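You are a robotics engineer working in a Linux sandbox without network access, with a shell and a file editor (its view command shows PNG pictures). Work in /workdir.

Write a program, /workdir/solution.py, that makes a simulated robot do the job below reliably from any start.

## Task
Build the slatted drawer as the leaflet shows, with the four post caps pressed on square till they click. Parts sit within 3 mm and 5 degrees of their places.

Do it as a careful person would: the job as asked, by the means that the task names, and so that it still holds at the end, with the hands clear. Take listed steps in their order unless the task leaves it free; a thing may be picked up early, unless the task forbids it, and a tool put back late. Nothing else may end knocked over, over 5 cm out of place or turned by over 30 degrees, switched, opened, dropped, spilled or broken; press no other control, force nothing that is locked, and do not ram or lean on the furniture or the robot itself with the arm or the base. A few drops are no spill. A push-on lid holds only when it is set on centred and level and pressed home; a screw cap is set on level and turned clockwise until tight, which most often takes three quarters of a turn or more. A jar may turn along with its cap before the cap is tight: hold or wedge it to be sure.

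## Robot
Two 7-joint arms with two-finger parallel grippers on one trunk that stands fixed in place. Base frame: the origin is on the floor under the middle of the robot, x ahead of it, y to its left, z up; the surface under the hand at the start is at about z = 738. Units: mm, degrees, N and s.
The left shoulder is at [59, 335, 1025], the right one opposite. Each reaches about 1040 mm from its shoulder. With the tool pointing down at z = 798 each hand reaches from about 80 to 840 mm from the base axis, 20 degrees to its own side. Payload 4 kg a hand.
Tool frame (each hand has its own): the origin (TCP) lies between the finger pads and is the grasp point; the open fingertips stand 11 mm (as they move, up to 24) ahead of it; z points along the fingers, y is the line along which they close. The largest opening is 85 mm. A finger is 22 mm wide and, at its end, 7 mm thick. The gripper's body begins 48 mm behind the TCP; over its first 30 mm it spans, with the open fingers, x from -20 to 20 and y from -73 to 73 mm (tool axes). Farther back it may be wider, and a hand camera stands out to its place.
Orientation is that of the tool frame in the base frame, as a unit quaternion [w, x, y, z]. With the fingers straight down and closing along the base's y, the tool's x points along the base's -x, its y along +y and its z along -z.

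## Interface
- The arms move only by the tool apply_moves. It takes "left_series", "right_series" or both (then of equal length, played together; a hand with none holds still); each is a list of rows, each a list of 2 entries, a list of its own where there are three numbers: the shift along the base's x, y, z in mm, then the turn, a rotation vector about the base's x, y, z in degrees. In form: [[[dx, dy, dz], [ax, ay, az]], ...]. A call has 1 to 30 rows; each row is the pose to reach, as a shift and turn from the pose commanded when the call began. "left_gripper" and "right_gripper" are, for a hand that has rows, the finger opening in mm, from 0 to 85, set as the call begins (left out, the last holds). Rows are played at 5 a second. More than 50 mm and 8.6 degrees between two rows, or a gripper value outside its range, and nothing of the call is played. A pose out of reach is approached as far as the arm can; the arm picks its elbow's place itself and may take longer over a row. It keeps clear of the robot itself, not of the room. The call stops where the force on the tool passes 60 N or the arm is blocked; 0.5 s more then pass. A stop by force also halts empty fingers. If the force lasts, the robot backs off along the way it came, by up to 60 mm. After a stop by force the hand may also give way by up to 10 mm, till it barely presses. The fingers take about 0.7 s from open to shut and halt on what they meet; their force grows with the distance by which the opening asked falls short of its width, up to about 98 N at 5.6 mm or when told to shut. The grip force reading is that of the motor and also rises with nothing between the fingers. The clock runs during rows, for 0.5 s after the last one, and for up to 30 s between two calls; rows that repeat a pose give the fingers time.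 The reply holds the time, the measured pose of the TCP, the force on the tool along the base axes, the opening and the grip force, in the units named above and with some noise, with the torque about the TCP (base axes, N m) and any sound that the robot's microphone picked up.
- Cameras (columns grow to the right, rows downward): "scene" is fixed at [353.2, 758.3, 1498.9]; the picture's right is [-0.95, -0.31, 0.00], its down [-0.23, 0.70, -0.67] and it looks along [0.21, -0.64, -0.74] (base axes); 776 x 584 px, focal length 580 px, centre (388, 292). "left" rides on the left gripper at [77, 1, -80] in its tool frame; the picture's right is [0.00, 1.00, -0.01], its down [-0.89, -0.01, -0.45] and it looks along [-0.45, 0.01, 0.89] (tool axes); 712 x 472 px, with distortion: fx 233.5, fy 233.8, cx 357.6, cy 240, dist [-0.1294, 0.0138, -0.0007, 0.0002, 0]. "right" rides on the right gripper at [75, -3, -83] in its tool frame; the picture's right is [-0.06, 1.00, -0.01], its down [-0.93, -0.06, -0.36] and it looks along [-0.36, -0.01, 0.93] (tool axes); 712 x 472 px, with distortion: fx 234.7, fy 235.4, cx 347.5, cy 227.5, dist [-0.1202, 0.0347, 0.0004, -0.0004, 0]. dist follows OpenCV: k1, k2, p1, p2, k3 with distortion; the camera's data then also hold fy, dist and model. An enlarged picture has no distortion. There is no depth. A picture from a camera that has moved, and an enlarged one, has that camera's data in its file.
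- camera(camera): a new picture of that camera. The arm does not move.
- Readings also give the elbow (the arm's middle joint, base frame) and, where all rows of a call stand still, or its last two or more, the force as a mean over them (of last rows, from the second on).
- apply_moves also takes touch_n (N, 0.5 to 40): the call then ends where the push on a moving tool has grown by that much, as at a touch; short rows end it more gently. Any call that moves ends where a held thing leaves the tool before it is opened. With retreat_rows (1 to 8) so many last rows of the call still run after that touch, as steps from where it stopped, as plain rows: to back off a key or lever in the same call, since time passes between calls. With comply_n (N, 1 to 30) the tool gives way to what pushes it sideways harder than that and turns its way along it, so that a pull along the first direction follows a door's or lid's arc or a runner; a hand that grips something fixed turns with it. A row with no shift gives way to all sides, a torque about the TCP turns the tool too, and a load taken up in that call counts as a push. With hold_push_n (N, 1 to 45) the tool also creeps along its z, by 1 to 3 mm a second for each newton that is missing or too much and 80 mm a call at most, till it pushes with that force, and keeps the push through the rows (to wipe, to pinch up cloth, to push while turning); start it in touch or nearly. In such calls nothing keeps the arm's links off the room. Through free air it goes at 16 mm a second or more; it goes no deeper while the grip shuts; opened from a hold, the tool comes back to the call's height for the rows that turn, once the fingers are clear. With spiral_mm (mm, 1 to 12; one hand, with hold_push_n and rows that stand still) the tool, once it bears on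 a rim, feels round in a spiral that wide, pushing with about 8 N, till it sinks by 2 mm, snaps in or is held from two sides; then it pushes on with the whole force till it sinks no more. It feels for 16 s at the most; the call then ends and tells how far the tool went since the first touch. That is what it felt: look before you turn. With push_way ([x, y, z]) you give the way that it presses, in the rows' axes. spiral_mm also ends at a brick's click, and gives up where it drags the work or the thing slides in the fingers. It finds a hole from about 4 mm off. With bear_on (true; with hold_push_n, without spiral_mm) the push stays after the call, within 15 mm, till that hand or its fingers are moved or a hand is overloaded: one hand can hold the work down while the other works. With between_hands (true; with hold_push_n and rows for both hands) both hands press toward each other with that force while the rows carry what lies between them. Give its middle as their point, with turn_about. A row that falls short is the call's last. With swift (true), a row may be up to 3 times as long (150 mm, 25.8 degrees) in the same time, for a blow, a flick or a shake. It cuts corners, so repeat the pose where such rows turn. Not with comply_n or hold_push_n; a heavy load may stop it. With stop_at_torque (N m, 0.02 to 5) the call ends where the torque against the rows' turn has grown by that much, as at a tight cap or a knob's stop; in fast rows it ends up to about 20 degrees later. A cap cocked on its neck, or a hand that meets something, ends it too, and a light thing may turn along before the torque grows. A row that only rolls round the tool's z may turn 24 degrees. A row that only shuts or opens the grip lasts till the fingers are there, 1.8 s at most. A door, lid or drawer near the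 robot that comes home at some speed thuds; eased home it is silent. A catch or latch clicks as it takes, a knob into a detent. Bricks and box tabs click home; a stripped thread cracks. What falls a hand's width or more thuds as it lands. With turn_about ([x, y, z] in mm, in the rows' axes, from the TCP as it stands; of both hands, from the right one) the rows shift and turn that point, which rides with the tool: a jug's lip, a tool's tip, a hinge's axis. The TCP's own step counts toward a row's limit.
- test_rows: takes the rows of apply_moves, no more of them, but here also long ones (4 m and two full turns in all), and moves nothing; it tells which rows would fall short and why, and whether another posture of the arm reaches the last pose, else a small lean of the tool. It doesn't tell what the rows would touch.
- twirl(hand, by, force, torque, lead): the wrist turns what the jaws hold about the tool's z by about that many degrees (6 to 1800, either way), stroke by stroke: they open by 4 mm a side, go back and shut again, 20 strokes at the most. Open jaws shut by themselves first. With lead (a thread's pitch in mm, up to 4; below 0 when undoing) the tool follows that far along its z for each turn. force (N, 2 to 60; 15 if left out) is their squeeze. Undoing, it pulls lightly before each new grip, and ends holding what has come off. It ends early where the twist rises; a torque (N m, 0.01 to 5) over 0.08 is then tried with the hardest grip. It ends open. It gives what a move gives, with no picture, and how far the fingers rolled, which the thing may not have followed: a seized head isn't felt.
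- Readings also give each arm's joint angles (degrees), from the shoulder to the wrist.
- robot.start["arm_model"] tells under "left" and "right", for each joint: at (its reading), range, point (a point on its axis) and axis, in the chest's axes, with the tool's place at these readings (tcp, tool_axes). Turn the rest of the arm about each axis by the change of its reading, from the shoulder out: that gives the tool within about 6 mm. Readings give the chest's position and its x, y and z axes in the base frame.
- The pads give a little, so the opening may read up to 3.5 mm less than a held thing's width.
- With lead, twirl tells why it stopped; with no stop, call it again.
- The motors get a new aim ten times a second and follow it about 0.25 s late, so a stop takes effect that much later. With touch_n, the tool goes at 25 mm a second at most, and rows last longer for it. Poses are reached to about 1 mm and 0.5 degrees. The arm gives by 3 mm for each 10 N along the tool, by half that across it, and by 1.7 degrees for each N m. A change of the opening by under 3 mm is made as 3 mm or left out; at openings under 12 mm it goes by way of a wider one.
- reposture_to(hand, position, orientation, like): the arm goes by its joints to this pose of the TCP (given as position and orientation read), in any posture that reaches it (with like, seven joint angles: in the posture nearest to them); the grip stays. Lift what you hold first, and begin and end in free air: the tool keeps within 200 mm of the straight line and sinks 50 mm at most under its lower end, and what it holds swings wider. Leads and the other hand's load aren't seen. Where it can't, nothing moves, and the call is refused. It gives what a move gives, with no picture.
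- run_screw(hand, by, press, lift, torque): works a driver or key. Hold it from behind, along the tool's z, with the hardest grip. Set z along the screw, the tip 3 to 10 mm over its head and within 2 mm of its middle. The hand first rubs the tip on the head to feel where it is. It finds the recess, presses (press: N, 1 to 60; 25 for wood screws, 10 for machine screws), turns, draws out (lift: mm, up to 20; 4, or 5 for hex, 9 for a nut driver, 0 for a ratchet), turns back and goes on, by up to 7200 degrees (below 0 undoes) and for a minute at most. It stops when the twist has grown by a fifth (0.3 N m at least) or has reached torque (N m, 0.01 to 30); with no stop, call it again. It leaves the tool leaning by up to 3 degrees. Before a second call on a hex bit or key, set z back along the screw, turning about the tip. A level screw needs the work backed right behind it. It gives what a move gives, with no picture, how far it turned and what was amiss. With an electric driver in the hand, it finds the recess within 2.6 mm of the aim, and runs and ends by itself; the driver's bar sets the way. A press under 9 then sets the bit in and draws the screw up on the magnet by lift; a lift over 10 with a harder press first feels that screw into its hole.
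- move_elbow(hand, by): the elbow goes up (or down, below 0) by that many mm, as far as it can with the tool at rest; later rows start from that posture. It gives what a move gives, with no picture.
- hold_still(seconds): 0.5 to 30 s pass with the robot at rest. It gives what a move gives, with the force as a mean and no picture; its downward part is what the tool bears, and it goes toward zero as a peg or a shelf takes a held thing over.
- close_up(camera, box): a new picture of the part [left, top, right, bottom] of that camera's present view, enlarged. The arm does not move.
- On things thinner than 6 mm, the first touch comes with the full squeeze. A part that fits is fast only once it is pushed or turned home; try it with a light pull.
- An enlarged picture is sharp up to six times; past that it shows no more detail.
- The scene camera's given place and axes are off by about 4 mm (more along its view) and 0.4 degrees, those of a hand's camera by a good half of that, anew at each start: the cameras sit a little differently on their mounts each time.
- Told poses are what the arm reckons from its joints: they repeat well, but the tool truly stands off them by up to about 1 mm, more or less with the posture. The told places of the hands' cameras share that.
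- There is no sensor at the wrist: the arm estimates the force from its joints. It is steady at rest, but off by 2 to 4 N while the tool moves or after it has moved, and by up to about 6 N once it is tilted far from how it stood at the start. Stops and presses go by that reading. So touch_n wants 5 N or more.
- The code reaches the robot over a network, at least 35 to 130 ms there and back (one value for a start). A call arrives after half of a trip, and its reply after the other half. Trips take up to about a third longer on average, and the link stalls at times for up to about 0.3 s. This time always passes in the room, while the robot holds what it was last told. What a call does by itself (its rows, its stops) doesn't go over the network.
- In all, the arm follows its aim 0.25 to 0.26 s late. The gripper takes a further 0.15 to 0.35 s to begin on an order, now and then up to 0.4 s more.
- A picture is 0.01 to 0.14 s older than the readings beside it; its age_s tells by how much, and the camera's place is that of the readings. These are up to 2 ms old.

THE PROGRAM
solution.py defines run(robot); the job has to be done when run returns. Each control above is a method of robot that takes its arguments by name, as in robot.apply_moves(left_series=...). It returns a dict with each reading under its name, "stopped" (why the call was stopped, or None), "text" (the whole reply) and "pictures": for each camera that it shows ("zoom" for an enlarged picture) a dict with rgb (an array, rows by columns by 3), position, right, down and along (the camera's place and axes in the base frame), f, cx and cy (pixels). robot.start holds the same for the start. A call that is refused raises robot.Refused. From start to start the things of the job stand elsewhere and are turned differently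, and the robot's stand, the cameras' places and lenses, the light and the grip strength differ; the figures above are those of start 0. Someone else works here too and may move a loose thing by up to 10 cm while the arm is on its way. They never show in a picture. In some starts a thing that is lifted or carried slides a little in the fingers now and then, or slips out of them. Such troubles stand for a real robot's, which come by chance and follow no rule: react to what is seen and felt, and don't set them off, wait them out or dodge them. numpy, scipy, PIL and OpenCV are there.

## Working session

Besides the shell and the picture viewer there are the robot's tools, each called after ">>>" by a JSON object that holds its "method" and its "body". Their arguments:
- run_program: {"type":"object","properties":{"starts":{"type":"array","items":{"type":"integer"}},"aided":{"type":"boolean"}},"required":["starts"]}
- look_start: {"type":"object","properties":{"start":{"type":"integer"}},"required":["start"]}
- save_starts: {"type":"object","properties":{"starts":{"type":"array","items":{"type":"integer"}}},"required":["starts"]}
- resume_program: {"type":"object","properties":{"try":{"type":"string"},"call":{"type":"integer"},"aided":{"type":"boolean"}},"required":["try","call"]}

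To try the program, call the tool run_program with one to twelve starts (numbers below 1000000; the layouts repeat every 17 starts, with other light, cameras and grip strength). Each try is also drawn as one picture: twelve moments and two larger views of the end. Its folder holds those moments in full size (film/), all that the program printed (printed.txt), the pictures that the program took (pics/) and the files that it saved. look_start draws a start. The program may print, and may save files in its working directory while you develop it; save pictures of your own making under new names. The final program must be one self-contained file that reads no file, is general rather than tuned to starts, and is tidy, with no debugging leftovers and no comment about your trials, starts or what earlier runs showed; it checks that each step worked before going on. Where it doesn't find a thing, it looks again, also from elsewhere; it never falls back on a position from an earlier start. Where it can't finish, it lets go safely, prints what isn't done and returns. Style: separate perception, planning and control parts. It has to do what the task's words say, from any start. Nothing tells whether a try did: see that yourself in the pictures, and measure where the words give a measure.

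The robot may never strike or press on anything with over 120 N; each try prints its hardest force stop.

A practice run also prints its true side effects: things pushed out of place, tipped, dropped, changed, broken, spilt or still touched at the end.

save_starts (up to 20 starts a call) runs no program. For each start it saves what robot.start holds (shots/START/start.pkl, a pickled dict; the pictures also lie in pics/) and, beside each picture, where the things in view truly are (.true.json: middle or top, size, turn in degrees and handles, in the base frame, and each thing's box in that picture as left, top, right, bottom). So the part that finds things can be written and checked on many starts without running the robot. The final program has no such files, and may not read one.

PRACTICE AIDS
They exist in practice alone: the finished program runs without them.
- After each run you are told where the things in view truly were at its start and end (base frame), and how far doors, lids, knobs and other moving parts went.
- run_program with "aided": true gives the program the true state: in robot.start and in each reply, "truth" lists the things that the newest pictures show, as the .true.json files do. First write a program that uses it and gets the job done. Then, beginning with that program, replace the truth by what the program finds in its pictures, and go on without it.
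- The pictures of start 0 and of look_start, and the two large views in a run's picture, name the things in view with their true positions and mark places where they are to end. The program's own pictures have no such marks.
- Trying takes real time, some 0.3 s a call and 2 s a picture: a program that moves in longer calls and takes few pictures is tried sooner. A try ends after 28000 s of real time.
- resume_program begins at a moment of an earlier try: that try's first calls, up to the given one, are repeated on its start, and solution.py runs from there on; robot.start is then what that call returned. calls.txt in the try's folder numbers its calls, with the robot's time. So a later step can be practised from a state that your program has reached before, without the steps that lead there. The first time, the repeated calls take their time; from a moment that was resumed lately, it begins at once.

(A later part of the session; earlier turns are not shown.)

```bash
cd /workdir && cat src/e_planning.py
```

```text
# ======================================================================================
# Planning
# ======================================================================================

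ROW_SHIFT, ROW_TURN = 42.0, 7.8     # the longest row in free air
HOVER = 20.0                        # a carried part waits this far over its opening
MEETING_HEIGHT = 270.0              # over the table, where the hands meet
STANDOFF = 70.0                     # a hand nears the other one in a straight line from this far
LOOK = 22.0                         # the fingertips wait this far over a part


class Arm:
    """What one arm can reach, judged in its elbow-up posture."""
    UPPER, FORE, HAND = 420.8, 314.4, 309.5
    FAR, NEAR, ZENITH = 724.0, 275.0, 370.0

    def __init__(self, side, start):
        self.sign = 1 if side == "left" else -1
        self.shoulder = np.add(start["arm_model"][side]["point"][1], start["chest position"])

    def wrist(self, pose):
        return pose[:3, 3] - self.HAND * pose[:3, 2] - self.shoulder

    def posture(self, pose):
        """The seven joint angles."""
        wrist, upper, fore = self.wrist(pose), self.UPPER, self.FORE
        span = np.clip(norm(wrist), upper - fore + 1, upper + fore - 1)
        rise = np.degrees(np.arccos((upper ** 2 + span ** 2 - fore ** 2) / (2 * upper * span)))
        bend = np.degrees(np.arccos((span ** 2 - upper ** 2 - fore ** 2) / (2 * upper * fore)))
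        pitch = angle_between(Z, wrist) - rise
        rest = turn(-(pitch + bend) * Y) @ turn(-heading(wrist) * Z) @ pose[:3, :3]
        return np.array([-self.sign * heading(wrist), pitch, 0, bend, self.sign * heading(rest[:, 2]),
                         angle_between(Z, rest[:, 2]), -self.sign * heading(rest[2])])

    def span(self, height):
        """How near and how far from the shoulder's axis the wrist may be at a height.

        The near limit also keeps the upper arm off the vertical, where the shoulder would flip.
        """
        far, near, zenith = (np.sqrt(max(radius ** 2 - rise ** 2, 0)) for radius, rise in (
            (self.FAR, height), (self.NEAR, height), (self.ZENITH, height - self.UPPER)))
        return max(near, zenith), far

    def clamp(self, pose):
        """The nearest pose at the same height that is in reach."""
        wrist = self.wrist(pose)
        out = wrist * (X + Y)
        return shifted(pose, unit(out) * np.clip(norm(out), *self.span(wrist[2])) - out)

    def strain(self, pose):
        """A cost that grows toward the arm's limits and is infinite beyond them."""
        wrist = self.wrist(pose)
        near, far = self.span(wrist[2])
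        slack = min(norm(wrist[:2]) - near, far - norm(wrist[:2]))
        if slack < 0:
            return np.inf
        swivel, bend, roll = np.abs(self.posture(pose)[4:])
        if swivel > 110 or not 15 < bend < 111 or roll > 152:
            return np.inf
        return 2 * ramp(slack, 25, 0) + 2 * ramp(roll, 110, 152) + 2 * ramp(bend, 30, 15)

    def poses_between(self, start, goal, roll):
        """Closely spaced poses that keep the last joint, now at `roll`, within its range."""
        def coordinates(pose, roll):
            lean, spin = lean_and_spin(pose[:3, :3])
            near = heading(self.wrist(pose)) - self.sign * roll
            return np.array([*pose[:3, 3], *lean, near + wrap(spin - near)])

        a, b = coordinates(start, roll), coordinates(goal, self.posture(goal)[6])
        count = int(max(norm(b[:3] - a[:3]) / 30, norm(b[3:] - a[3:]) / 8)) + 2
        return [tool_pose(c[:3], c[6], c[3:6]) for c in np.linspace(a, b, count)]


class Solid:
    """Boxes, with points along their edges, for measuring clearances."""

    def __init__(self, boxes):
        self.boxes = boxes
        self.extents = np.array([np.sort(box.corners(), axis=0)[[0, -1]] for box in boxes])
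        self.points = np.vstack([box.outline(np.clip(box.half.min() / 2, 4, 12)) for box in boxes])

    @staticmethod
    def hand(gap, held=None):
        """A hand and what it holds, in the tool frame."""
        return Solid(finger_boxes(gap) + HOUSING_BOXES + (held.boxes() if held else []))

    def clearance(self, other, pose, enough=30.0):
        """The least distance, up to `enough`, to `other` placed at `pose`."""
        for solid, points in ((self, carry(pose, other.points)), (other, carry(inverse(pose), self.points))):
            low, high = solid.extents[:, 0] - max(enough, 0), solid.extents[:, 1] + max(enough, 0)
            points = points[np.all((points > low.min(axis=0)) & (points < high.max(axis=0)), axis=1)]
            if len(points):
                near = np.all((points.max(axis=0) > low) & (points.min(axis=0) < high), axis=1)
                enough = min([enough] + [solid.boxes[k].distance(points).min() for k in np.flatnonzero(near)])
        return enough


@cache
def gripping_hand(opening, width):
    """The room that a hand needs to close from `opening` on `width`, in the tool frame."""
    return Solid(finger_boxes(opening) + finger_boxes(width) + HOUSING_BOXES)


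def room_of(bodies, boxes=()):
    return Solid([*boxes, *(box for body in bodies
                            for box in (body.boxes() if body.kind in (POST, LONG, SHORT) else [body.bounds()]))])


def plan_route(arm, start, goal, roll, hull, room, floor):
    """Poses up, across and down again, with `hull` above `floor` and clear of `room`."""
    across = arm.poses_between(start, goal, roll)
    arch = np.sin(np.linspace(0, np.pi, len(across)))
    routes = []
    for rise, pull in ((0, 0), (40, 0), (0, 90), (40, 160), (90, 60), (150, 0), (150, 120)):
        lifts = [max(0, floor + rise - carry(pose, hull.points)[:, 2].min()) for pose in across]
        route = [raised(start, lift) for lift in np.arange(25, lifts[0] - 10, 25)]
        route += [shifted(pose, lift * Z - pull * bow * X) for pose, lift, bow in zip(across, lifts, arch)]
        route += [raised(goal, lift) for lift in np.arange(25, lifts[-1] - 10, 25)[::-1]]
        route = [arm.clamp(pose) for pose in route]
        wanted = min(room.clearance(hull, pose, 25.0) for pose in (start, goal))
        spare = min(room.clearance(hull, pose) for pose in route) - wanted
        routes.append((spare, route + [goal]))
        if spare > -1:
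            break
    return max(routes, key=lambda pair: pair[0])[1]


def pace(path):
    """Rows along a path that start and end gently."""
    steps = [max(np.divide(difference(a, b), (ROW_SHIFT, ROW_TURN))) for a, b in zip(path, path[1:])]
    marks = np.cumsum([0, *steps]) + 1e-6 * np.arange(len(path))
    for count in itertools.count(1):
        speeds = np.minimum(1, 0.35 * np.minimum(np.arange(count) + 1, count - np.arange(count)))
        if speeds.sum() >= marks[-1]:
            break
    places = np.interp(np.cumsum(speeds) / speeds.sum() * marks[-1], marks, np.arange(len(path)))
    return [blend(path[int(at)], path[int(np.ceil(at))], at % 1) for at in places]


@dataclass
class Grip:
    """A way to hold a part: the tool's pose in the part's frame."""
    pose: np.ndarray
    width: float
    opening: float
    cost: float


GRIP_FLOOR = {POST: 66.5, LONG: 22.0, SHORT: 22.0, DIVIDER: 53.0, CAP: 2.5}
GRIP_WIDTH = {POST: 26.0, LONG: 8.0, SHORT: 8.0, DIVIDER: 8.0, CAP: 30.0}
GRIP_OFFSETS = {LONG: (35, 0, 65, -35), SHORT: (0, 22, -22), DIVIDER: (0, 22, -22)}
PAD = 11.0      # half a finger's width


def grips_on(part):
    """Grips from above, tilted about the line along which the fingers close."""
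    width, own = GRIP_WIDTH[part.kind] * part.scale, Solid(part.at(np.eye(4)).boxes())
    housing = Solid(HOUSING_BOXES)
    spins = (0, 180) if part.kind in GRIP_OFFSETS else (0, 90, 180, 270)
    grips = []
    for spin, tilt, (rank, offset) in itertools.product(
            spins, (0, 10, -10, 20, -20, 30, -30, 40, -40), enumerate(GRIP_OFFSETS.get(part.kind, (0,)))):
        lean = turn(tilt * Y)
        level = GRIP_FLOOR[part.kind] * part.scale + PAD * np.abs(lean[2]).sum()
        pose = (upright(0, 0, level, spin) @ frame(offset * part.scale * X, lean @ FINGERS_DOWN)
                @ frame((PAD - fingertip(width)) * Z))
        if own.clearance(housing, pose) > 5:
            grips.append(Grip(pose, width, width + (14 if width < 15 else 18), rank + (tilt / 12) ** 2))
    return grips


def grips_round(part):
    """Grips from all sides, for a part that lies anyhow."""
    core, own, axes = part.at(np.eye(4)).core(), Solid(part.at(np.eye(4)).boxes()), np.eye(3)
    housing, grips = Solid(HOUSING_BOXES), []
    for closing, approach, along in itertools.permutations(range(3)):
        width, extent, slack = 2 * core.half[closing], 2 * core.half[approach], core.half[along] - PAD
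        fingers, count = Solid(finger_boxes(width + 2)), int(slack / 16)
        for way, spin, tilt, step in itertools.product(
                (1, -1) if width < 81 else (), (1, -1), (0, 15, -15, 30, -30, 45, -45), range(-count, count + 1)):
            y, z, lean = spin * axes[closing], way * axes[approach], turn(tilt * Y)
            offset = step * slack / max(count, 1)
            inward = min(extent - 2.2, 2 * PAD) - extent / 2 - PAD * np.abs(lean[2]).sum()
            pose = (core.pose @ frame(offset * axes[along] + inward * z, np.column_stack([np.cross(y, z), y, z]) @ lean)
                    @ frame((PAD - fingertip(width)) * Z))
            if own.clearance(fingers, pose, 1) > 0 and own.clearance(housing, pose, 6) > 5:
                cost = abs(offset) / 25 + (tilt / (8 if extent < 10 else 15)) ** 2
                grips.append(Grip(pose, width, min(width + 11, 85), cost))
    return sorted(grips, key=lambda grip: grip.cost)


def clear_height(spot):
    """How far over `spot` a part is free of it."""
    return HOVER + (spot.depth * spot.base.scale if spot and spot.base else 0)


@dataclass
class Transfer:
    hand: object    # None where the part already stands as it should
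    part: Body
    grip: Grip
    spot: Spot
    seat: Spot      # the seat that this fills; None for a stopover
    cost: float


class Planner:
    """Chooses hands, grips and, where no grip serves at both ends, a place to regrip."""
    REGRIP_COST = 10.0

    def __init__(self, scene, hands, kind, grips=None):
        self.scene, self.hands = scene, hands
        self.grips = grips or grips_on(Body(kind, np.eye(4), scene.scale))
        self.rooms, self.crowdings, self.tables = {}, {}, {}

    def crowding(self, pose, grip, part):
        """A cost that grows as the hand that grips a part at `pose` nears things other than `part`."""
        tool, hull = pose @ grip.pose, gripping_hand(grip.opening, grip.width)
        key = (tuple(np.round(tool[:3], 2).flat), part)
        if key not in self.crowdings:
            if part not in self.rooms:
                self.rooms[part] = room_of(self.scene.apart_from([part]))
            clear = self.rooms[part].clearance(hull, tool)
            low = carry(tool, hull.points)[:, 2].min() - self.scene.table
            self.crowdings[key] = 12 / clear if clear > 2 and low > 0.5 else np.inf
        return self.crowdings[key]

    def strains(self, pose, lift):
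        """For each hand and grip, the cost of holding a part at `pose` and `lift` higher."""
        return np.array([[grip.cost + max(hand.arm.strain(raised(pose @ grip.pose, up)) for up in (0, lift))
                          for grip in self.grips] for hand in self.hands])

    def costs(self, pose, lift, part):
        key = (pose.tobytes(), lift, part)
        if key not in self.tables:
            table = self.strains(pose, lift)
            for k in np.flatnonzero(np.isfinite(table).any(axis=0)):
                table[:, k] += self.crowding(pose, self.grips[k], part)
            self.tables[key] = table
        return self.tables[key]

    def pick_costs(self, part):
        if part not in self.scene.bodies:
            return np.zeros(1)
        return self.costs(part.pose, max(clear_height(part.spot), 55), part)

    def put_costs(self, part, spot):
        close = part in self.scene.bodies and norm(part.pose[:3, 3] - spot.pose[:3, 3]) < 150
        return self.costs(spot.pose, max(clear_height(spot), 45), part if close else None)

    def transfer(self, part, spot, seat=None, rest=0.0):
        costs = self.pick_costs(part) + self.put_costs(part, spot) + rest
        hand, grip = np.unravel_index(np.argmin(costs), costs.shape)
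        return Transfer(self.hands[hand], part, self.grips[grip], spot, seat, costs.min())

    def first_transfer(self, part, seat, regrip=True):
        """The first transfer on the cheapest way of `part` to `seat`."""
        goals = seat.turns(part.shape.symmetry)
        for goal in goals:
            if part.base is seat.base and max(difference(goal.pose, part.pose)) < 8:
                return Transfer(None, part, None, goal, seat, 0.0)
        ways = [self.transfer(part, goal, seat) for goal in goals]
        if regrip and min(way.cost for way in ways) > self.REGRIP_COST + self.pick_costs(part).min():
            ends = np.min([self.put_costs(part, goal) for goal in goals], axis=0)
            for stop in self.scene.stopovers(seat):
                onward = (self.put_costs(part, stop) + ends).min() + self.REGRIP_COST
                ways.append(self.transfer(part, stop, None, onward))
        return min(ways, key=lambda way: way.cost)

    def next_transfers(self, parts, seats):
        """Shares `parts` out among `seats`; returns the first transfers that can be made now."""
        chosen = []
        for regrip in (False, True) if parts else ():
            ways = [[self.first_transfer(part, seat, regrip) for seat in seats] for part in parts]
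            pairs = linear_sum_assignment([[min(way.cost, 1e3) ** 2 for way in row] for row in ways])
            chosen = [ways[i][k] for i, k in zip(*pairs)]
            if max(way.cost for way in chosen) < 1.5 * self.REGRIP_COST:
                break
        return [way for way in chosen
                if np.isfinite(way.cost) and self.scene.occupant(way.spot) in (None, way.part)]

    def put_by(self, part):
        """The easiest way of a part to a place where it can wait, if there is any."""
        ways = [self.transfer(part, spot) for spot in self.scene.stores(part.kind, part.middle())]
        return min((way for way in ways if np.isfinite(way.cost)), key=lambda way: way.cost, default=None)


def meeting(arms, tools, height):
    """Where in mid-air a part lets two arms take their `tools` poses, given in its frame.

    Returns the strain and the part's pose. The hands come down from both sides in a V.
    """
    down = unit(sum(tool[:3, 2] for tool in tools))
    aside = unit(sum(-arm.sign * tool[:3, 2] for arm, tool in zip(arms, tools)))
    centred = frame(rotation=np.array([np.cross(down, aside), aside, -down])) @ frame(-tools[0][:3, 3])
    options = []
    for x, pitch, yaw in itertools.product((520, 440, 600), (-15, 0, -35), (0, 25, -25)):
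        pose = frame((x, 0, height), turn(yaw * Z) @ turn(pitch * Y)) @ centred
        strain = sum(arm.strain(pose @ tool) for arm, tool in zip(arms, tools))
        if np.isfinite(strain):
            strain += sum(arm.strain(backed(pose @ tool, STANDOFF)) for arm, tool in zip(arms, tools))
        options.append((strain, pose))
        if strain < 0.5:
            break
    return min(options, key=lambda option: option[0])


class Relay:
    """Plans how a part goes from hand to hand until it is held so that it can be put in."""

    def __init__(self, scene, hands, part, seats):
        self.scene, self.hands, self.part = scene, hands, part
        self.grips = grips_round(part)
        planner = Planner(scene, hands, part.kind)
        stops = scene.stopovers(seats[0]) if seats else scene.stores(part.kind, part.middle())
        costs = np.min([np.full((len(hands), len(planner.grips)), np.inf),
                        *(planner.put_costs(part, goal) for seat in seats for goal in seat.turns(part.shape.symmetry)),
                        *(planner.put_costs(part, stop) + planner.REGRIP_COST for stop in stops)], axis=0)
        tops = part.at(np.eye(4)).ways_up()
        self.last_grips = {hand: [replace(planner.grips[k], pose=top.pose @ planner.grips[k].pose)
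                                  for k in np.argsort(row)[:30] if np.isfinite(row[k]) for top in tops]
                           for hand, row in zip(hands, costs)}

    def meet(self, giver, hold, taker, grip):
        """The part's pose in which `taker` can take it with `grip`, if there is any."""
        hulls = [gripping_hand(each.opening, each.width) for each in (hold, grip)]
        if (55 < angle_between(hold.pose[:3, 2], grip.pose[:3, 2]) < 175
                and hulls[0].clearance(hulls[1], inverse(hold.pose) @ grip.pose, 4) > 2.5):
            strain, pose = meeting([giver.arm, taker.arm], [hold.pose, grip.pose], self.scene.table + MEETING_HEIGHT)
            if np.isfinite(strain):
                return pose
        return None

    def hand_over(self, giver, hold, legs):
        """The other hand's grip and the part's pose for the first of so many hand-overs, or None."""
        taker = self.hands[giver is self.hands[0]]
        for grip in self.last_grips[taker] if legs == 1 else self.grips[:40]:
            pose = self.meet(giver, hold, taker, grip)
            if pose is not None and (legs == 1 or self.hand_over(taker, grip, legs - 1)):
                return grip, pose
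        return None

    def pick_up(self):
        """The hand and the grip with which to take the part from where it lies, or None."""
        options = []
        for hand in self.hands:
            for grips, counts in ((self.last_grips[hand], (0,)), (self.grips, (1, 2))):
                costs = Planner(self.scene, [hand], self.part.kind, grips).pick_costs(self.part)[0]
                options += [(cost + 8 * legs, legs, hand, grip)
                            for cost, grip in zip(costs, grips) if np.isfinite(cost) for legs in counts]
        for cost, legs, hand, grip in sorted(options, key=lambda option: option[0])[:40]:
            if not legs or self.hand_over(hand, grip, legs):
                DEBUG("  pick up", self.part.kind, hand.side, round(cost - 8 * legs, 1), "legs", legs, "width", round(grip.width), "lean", round(angle_between((self.part.pose @ grip.pose)[:3, 2], -Z)), len(options) // 2)
                return hand, grip
        return None


def side_views(board):
    """Tool poses, in a board's frame, from which the camera sees one of its faces."""
    middle = board.at(np.eye(4)).middle()
    return [frame(middle, turn(face * X) @ turn(spin * Z)) @ frame((-36, 0, -150))
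            for face in (90, -90) for spin in (0, 180)]


def slide_motions(start, goal):
    """Motions that take a body step by step from one upright pose to another."""
    shift, yaw = goal[:2, 3] - start[:2, 3], wrap(yaw_of(goal) - yaw_of(start))
    shares = np.linspace(0, 1, int(max(norm(shift) / 5, abs(yaw) / 2)) + 2)[1:]
    return [shifted(start @ upright(0, 0, 0, share * yaw), [*share * shift, 0]) @ inverse(start)
            for share in shares]


def rack_place(scene, hands, farthest):
    """Where to slide the rack so that its `farthest` part is in reach; None if it can stay."""
    group, planner = scene.group(farthest), Planner(scene, hands, farthest.kind)
    rack, room, load = group[0], room_of(scene.apart_from(group)), room_of(group)
    best, best_cost = None, planner.strains(farthest.pose, 55).min() - 7
    for distance, yaw in itertools.product(range(0, 140, 10), (0, 8, -8, 16, -16, 24, -24, 32, -32)):
        pose = rack.pose @ upright(0, -distance * np.sign(rack.pose[0, 1]), 0, yaw)
        motions, cost = slide_motions(rack.pose, pose), distance / 60 + abs(yaw) / 12
        if cost < best_cost:
            cost += planner.strains(motions[-1] @ farthest.pose, 55).min()
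        if cost < best_cost and min(room.clearance(load, motion) for motion in motions[::-3]) > 5:
            best, best_cost = pose, cost
    return best
```

```bash
cd /workdir && cat src/f_control.py dev/tail.py dev/x5.py
```

```text
# ======================================================================================
# Control
# ======================================================================================

class Trouble(Exception):
    """Something did not go as planned."""


class Hand:
    """Moves one arm, and remembers the pose that it was last told to take."""

    def __init__(self, robot, side):
        self.robot, self.side, self.reply = robot, side, robot.start
        self.arm, self.mount = Arm(side, robot.start), Mount()
        self.lens = robot.start["pictures"][side]
        self.camera = inverse(self.pose) @ camera_pose(self.lens)
        self.aim, self.opening = self.pose, 85.0
        self.load = None        # the part that it holds, in the tool frame
        self.grip = None        # how it took that part
        self.clicked = False    # whether a click was heard since this was last reset

    def reading(self, name):
        return self.reply[f"{self.side}_{name}"]

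    @property
    def pose(self):
        w, x, y, z = self.reading("orientation")
        return frame(self.reading("position"), Rotation.from_quat([x, y, z, w]).as_matrix())

    @property
    def gap(self):
        return self.reading("finger_gap")

    @property
    def joints(self):
        return np.array(self.reading("joint angles"))

    def held(self):
        """The part that it holds, in the base frame."""
        return self.load.at(self.pose @ self.load.pose)

    def hold(self):
        """Its grip on the part that it holds, as that now lies."""
        return replace(self.grip, pose=inverse(self.load.pose))

    def boxes(self, housing=HOUSING_BOXES):
        return [box.placed(self.pose) for box in (*finger_boxes(self.gap), *housing)]

    def pads(self):
        """A frame between the finger pads, with z down and y along their closing line."""
        closing = self.pose[:3, 1]
        ahead = unit(np.cross(closing, -Z))
        return frame(carry(self.pose, (fingertip(self.gap) - PAD) * Z),
                     np.column_stack([ahead, closing, np.cross(ahead, closing)]))

    def look(self, points=None, blinds=()):
        """An enlarged picture of `points`, or of all that the fingers leave in view."""
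        size = np.array(np.shape(self.lens["rgb"])[1::-1])
        low, high = size * (0.085, 0), size * (0.915, 0.83)
        if points is not None:
            local = carry(inverse(self.pose @ self.camera), points)
            rays = np.clip(local[:, :2] / np.maximum(local[:, 2:], 1), -1.3, 1.3)
            square, (k1, k2) = (rays ** 2).sum(1, keepdims=True), self.lens.get("dist", (0, 0))[:2]
            pixels = (self.lens["cx"], self.lens["cy"]) + self.lens["f"] * rays * (1 + k1 * square + k2 * square ** 2)
            low = np.clip(pixels.min(axis=0) - 20, low, high - 120)
            high = np.clip(pixels.max(axis=0) + 20, low + 120, high)
        reply = self.robot.close_up(camera=self.side, box=[int(edge) for edge in (*low, *high)])
        return View(reply["pictures"]["zoom"], self.mount, [*self.boxes(housing=()), *blinds])

    def play(self, poses, opening=None, **options):
        """Plays poses as rows. Returns whether the arm was stopped on the way."""
        if opening is not None and opening != self.opening:
            options[f"{self.side}_gripper"] = self.opening = float(opening)
        for some in np.array_split(np.array(poses), (len(poses) + 27) // 28):
            rows = [[(pose[:3, 3] - self.aim[:3, 3]).tolist(),
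                     turn_vector(pose[:3, :3] @ self.aim[:3, :3].T).tolist()] for pose in some]
            self.reply = self.robot.apply_moves(**{f"{self.side}_series": rows}, **options)
            options.pop(f"{self.side}_gripper", None)
            self.clicked |= bool(re.search("heard.*(click|snap)", self.reply["text"]))
            if self.reply["stopped"]:
                reached = self.pose
                on_path = min(subdivide([self.aim, *some], 0.5, 0.5),
                              key=lambda pose: sum(difference(pose, reached)))
                self.aim = on_path if sum(difference(on_path, reached)) < 4 else reached
                return True
            self.aim = some[-1]
        return False

    def follow(self, poses, opening=None):
        """Goes through free air along poses."""
        for path in (poses, poses[-1:]):
            stopped = self.play([*pace([self.aim, *path]), path[-1]], opening)
            if stopped:
                self.set_fingers(self.opening)
            self.check_load()
            if stopped:
                break
            arrived = np.all(np.less(difference(self.pose, self.aim), (2.5, 1.5)))
            self.aim = blend(self.aim, self.pose, 0.25 if arrived else 1.0)
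            if arrived:
                return
        raise Trouble(f"the {self.side} hand did not get where it was sent")

    def feel(self, goal, force, stride=4.0):
        """Goes straight toward `goal`, and returns whether a touch ended that."""
        touched = self.play([*subdivide([self.aim, goal], stride, 2)[1:], goal], touch_n=force)
        self.check_load()
        return touched

    def wiggle(self, radius):
        """Pushes down lightly and rubs once round a small circle."""
        centre = raised(self.aim, self.pose[2, 3] - self.aim[2, 3] - 3.5)
        circle = [shifted(centre, radius * turn(angle * Z) @ X) for angle in range(0, 400, 30)]
        self.play([blend(self.aim, centre, 0.5), centre, *circle, centre])
        self.check_load()

    def press(self):
        """Presses down, harder each time, until it clicks; takes the push off after each try."""
        for force in (12, 20, 30, 40):
            if not self.clicked:
                touch = self.aim
                self.feel(raised(touch, -1.1 * force), force, 2)
                DEBUG("  pressed", force, self.clicked, np.round(self.pose[:3, 3] - touch[:3, 3], 1), self.reading("ft_force"), self.reply["stopped"] is not None)
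                self.play(subdivide([self.aim, raised(touch, self.pose[2, 3] - touch[2, 3])], 10, 2)[1:])
        return self.clicked

    def set_fingers(self, opening):
        self.play([self.aim] * 3, opening)

    def clasp(self, part, grip):
        """Feels its way in to a part and grips it. Returns the part as it lies in the tool frame."""
        tool = part.pose @ grip.pose
        if self.feel(tool, 7) and self.feel(tool, 9) and carry(inverse(tool), self.pose[:3, 3])[2] < -4:
            raise Trouble(f"the fingers met something over a {part.kind}")
        self.set_fingers(0)
        self.grip = grip
        DEBUG("  gripped", self.gap, round(grip.width, 1), self.reading("grasp_force"), self.reading("ft_force"))
        if not -4 < self.gap - grip.width < 2:
            raise Trouble(f"the {self.side} hand's grip failed")
        return part.at(frame(carry(inverse(self.pose), tool[:3, 3]) * (X + Z)) @ inverse(grip.pose))

    def withdraw(self, opening, distance):
        """Opens the fingers and backs off along them."""
        self.load = None
        self.set_fingers(opening)
        self.follow([self.arm.clamp(backed(self.aim, distance))])

    def check_load(self):
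        if self.load and self.gap < self.grip.width - 5:
            kind, self.load = self.load.kind, None
            raise Trouble(f"a {kind} slipped out of the {self.side} hand")

    def relax(self):
        """Brings an elbow that has drifted aside back up, in free air."""
        easy = self.arm.posture(self.aim)
        if np.abs(self.joints - easy).max() > 40:
            x, y, z, w = Rotation.from_matrix(self.aim[:3, :3]).as_quat().tolist()
            try:
                self.reply = self.robot.reposture_to(hand=self.side, position=self.aim[:3, 3].tolist(),
                                                     orientation=[w, x, y, z], like=easy.tolist())
            except self.robot.Refused:
                self.reply = self.robot.move_elbow(hand=self.side, by=200)
            self.aim = self.pose


# ---------------- development harness ----------------
import pickle, time, traceback, os
_state = dict(t=0, n=0, truth=[], pic=0)
_log = None
def DEBUG(*a):
    print('%3d %6.1f' % (_state['n'], _state['t']), *a, file=_log, flush=True)
def TWIST(T): return '[%.1f %.1f %.1f | %.1f %.1f %.1f]' % (*T[:3, 3], *turn_vector(T[:3, :3]))
def MOTION(M, body): return TWIST(frame(carry(M, body.middle()) - body.middle(), M[:3, :3]))
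def CHECK(body, axes=np.eye(4)):
    T = [t for t in _state['truth'] if t['name'] == body.kind]
    if T:
        t = min(T, key=lambda t: norm(body.middle() - t['centre']))
        if norm(body.middle() - t['centre']) < 28:
            return 'err(%.1f %.1f %.1f, %.1f tilt %s)' % (*(body.middle() - t['centre']) @ axes[:3, :3], wrap(yaw_of(body.pose) - t['yaw'], body.shape.symmetry), t['tilt'])
    return 'at(%.0f %.0f %.0f, %.0f)' % (*body.middle(), yaw_of(body.pose))
def VERDICT():
    T = _state['truth']; b = [t for t in T if t['name'] == BOTTOM]
    if not b: return 'no truth'
    b = b[0]; sc = sum(b['size'][:2]) / 430
    B = Body(BOTTOM, upright(*b['centre'][:2], b['centre'][2] + 9 * sc, b['yaw']), sc); out = []
    seats = [s for step in building_steps(B) for s in step]
    for t in T:
        if t['name'] in KIT:
            m = min((Body(s.kind, s.pose, sc) for s in seats if s.kind == t['name']), key=lambda m: norm(m.middle() - t['centre']))
            out.append((round(norm(m.middle() - t['centre']), 1), round(abs(wrap(yaw_of(m.pose) - t['yaw'], m.shape.symmetry))), t['tilt'], t['name']))
    return 'n=%d worst shift %s yaw %s tilt %s' % (len(out), *[' '.join(map(str, (max(out, key=lambda o: o[k])[k], max(out, key=lambda o: o[k])[3]))) for k in range(3)])
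def TRUESCALE(): return ['true %.4f %s' % (sum(t['size'][:2]) / 430, t['foot_top_z']) for t in _state['truth'] if t['name'] == BOTTOM]
def SHOW(*a): return ''
_plain = ('left_', 'right_', 'chest', 't:', 'left joints allow', 'right joints allow')
class Taped:
    def __init__(s, robot):
        s.robot = robot; s.start = robot.start; s.Refused = robot.Refused; s.tape = open('tape.pkl', 'wb'); s.keep('start', {}, robot.start)
    def keep(s, name, kw, r):
        r = dict(r); r['pictures'] = {k: dict(p, rgb=cv2.imencode('.png', np.asarray(p['rgb'], 'u1'))[1]) for k, p in r.get('pictures', {}).items()}
        if name == 'close_up': r['snap'] = snapshot()
        pickle.dump((name, kw, r), s.tape); s.tape.flush(); note(name, kw, r)
    def __getattr__(s, name):
        def call(**kw):
            try: r = getattr(s.robot, name)(**kw)
            except s.Refused as e:
                DEBUG('REFUSED', name, e); pickle.dump((name, kw, str(e)), s.tape); raise
            s.keep(name, kw, r); return r
        return call
def snapshot():
    import sys
    f = sys._getframe(); names = []; B = None; loc = {}
    while f:
        if isinstance(f.f_locals.get('self'), Builder):
            B = f.f_locals['self']; names.append(f.f_code.co_name)
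            for k in ('part', 'spot'):
                if k in f.f_locals: loc.setdefault(k, f.f_locals[k])
        f = f.f_back
    if B is None: return None
    S = B.scene; ix = lambda b: S.bodies.index(b) if b in S.bodies else None
    sp = lambda s: s and (s.kind, ix(s.base), s.local.copy(), s.depth)
    return dict(where=names, table=S.table, scale=S.scale, outline=S.outline, part=ix(loc.get('part')), spot=sp(loc.get('spot')),
                bodies=[(b.kind, b.pose.copy(), b.scale, sp(b.spot), b in S.built.values()) for b in S.bodies],
                hands={h.side: (h.mount.correction.copy(), h.load and (h.load.kind, h.load.pose.copy()), h.pose, h.gap) for h in B.hands})
def note(name, kw, r):
    _state['n'] += name != 'start'; _state['t'] = r.get('t', _state['t'])
    if r.get('truth'): _state['truth'] = r['truth']
    odd = [l for l in r['text'].split('\n') if l and not l.startswith(_plain) and 'as much as was asked' not in l]
    if name not in ('close_up', 'camera', 'start') and (odd or name != 'apply_moves'): DEBUG('   !', name, ' / '.join(odd)[:300])
_run = run
def run(robot):
    global _log
    _log = open('log.txt', 'w'); c0 = time.process_time()
    try: _run(Taped(robot))
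    except Exception: DEBUG(traceback.format_exc()); print(traceback.format_exc()[-300:])
    DEBUG('END cpu', round(time.process_time() - c0), VERDICT())

# experiment: lets some parts fall on their way, to exercise the recovery
_x = dict(n=Counter(), rng=None, armed=False); _pick = Builder.pick; _follow = Hand.follow
def pick(self, hand, part, grip):
    _pick(self, hand, part, grip)
    if _x['rng'] is None:
        rng = _x['rng'] = np.random.default_rng(int(self.scene.scale * 1e7))
        _x['plan'] = {k: rng.integers(KIT[k]) for k in rng.choice([POST, LONG, SHORT, DIVIDER, CAP], 3, replace=False)}; DEBUG('PLAN', _x['plan'])
    _x['armed'] = _x['plan'].get(part.kind) == _x['n'][part.kind]; _x['n'][part.kind] += 1
def follow(self, poses, opening=None):
    if _x['armed'] and self.load and len(poses) > 3:
        _x['armed'] = False; route = pace([self.aim, *poses]); k = _x['rng'].integers(2, max(3, len(route) - 3)); kind = self.load.kind
        self.play(route[:k]); self.load = None
        self.play(route[k:k + 3], min(85, self.grip.opening + 12)); self.set_fingers(0)
        raise Trouble('INDUCED fall of a %s at %d/%d' % (kind, k, len(route)))
    _follow(self, poses, opening)
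Builder.pick = pick; Hand.follow = follow
```

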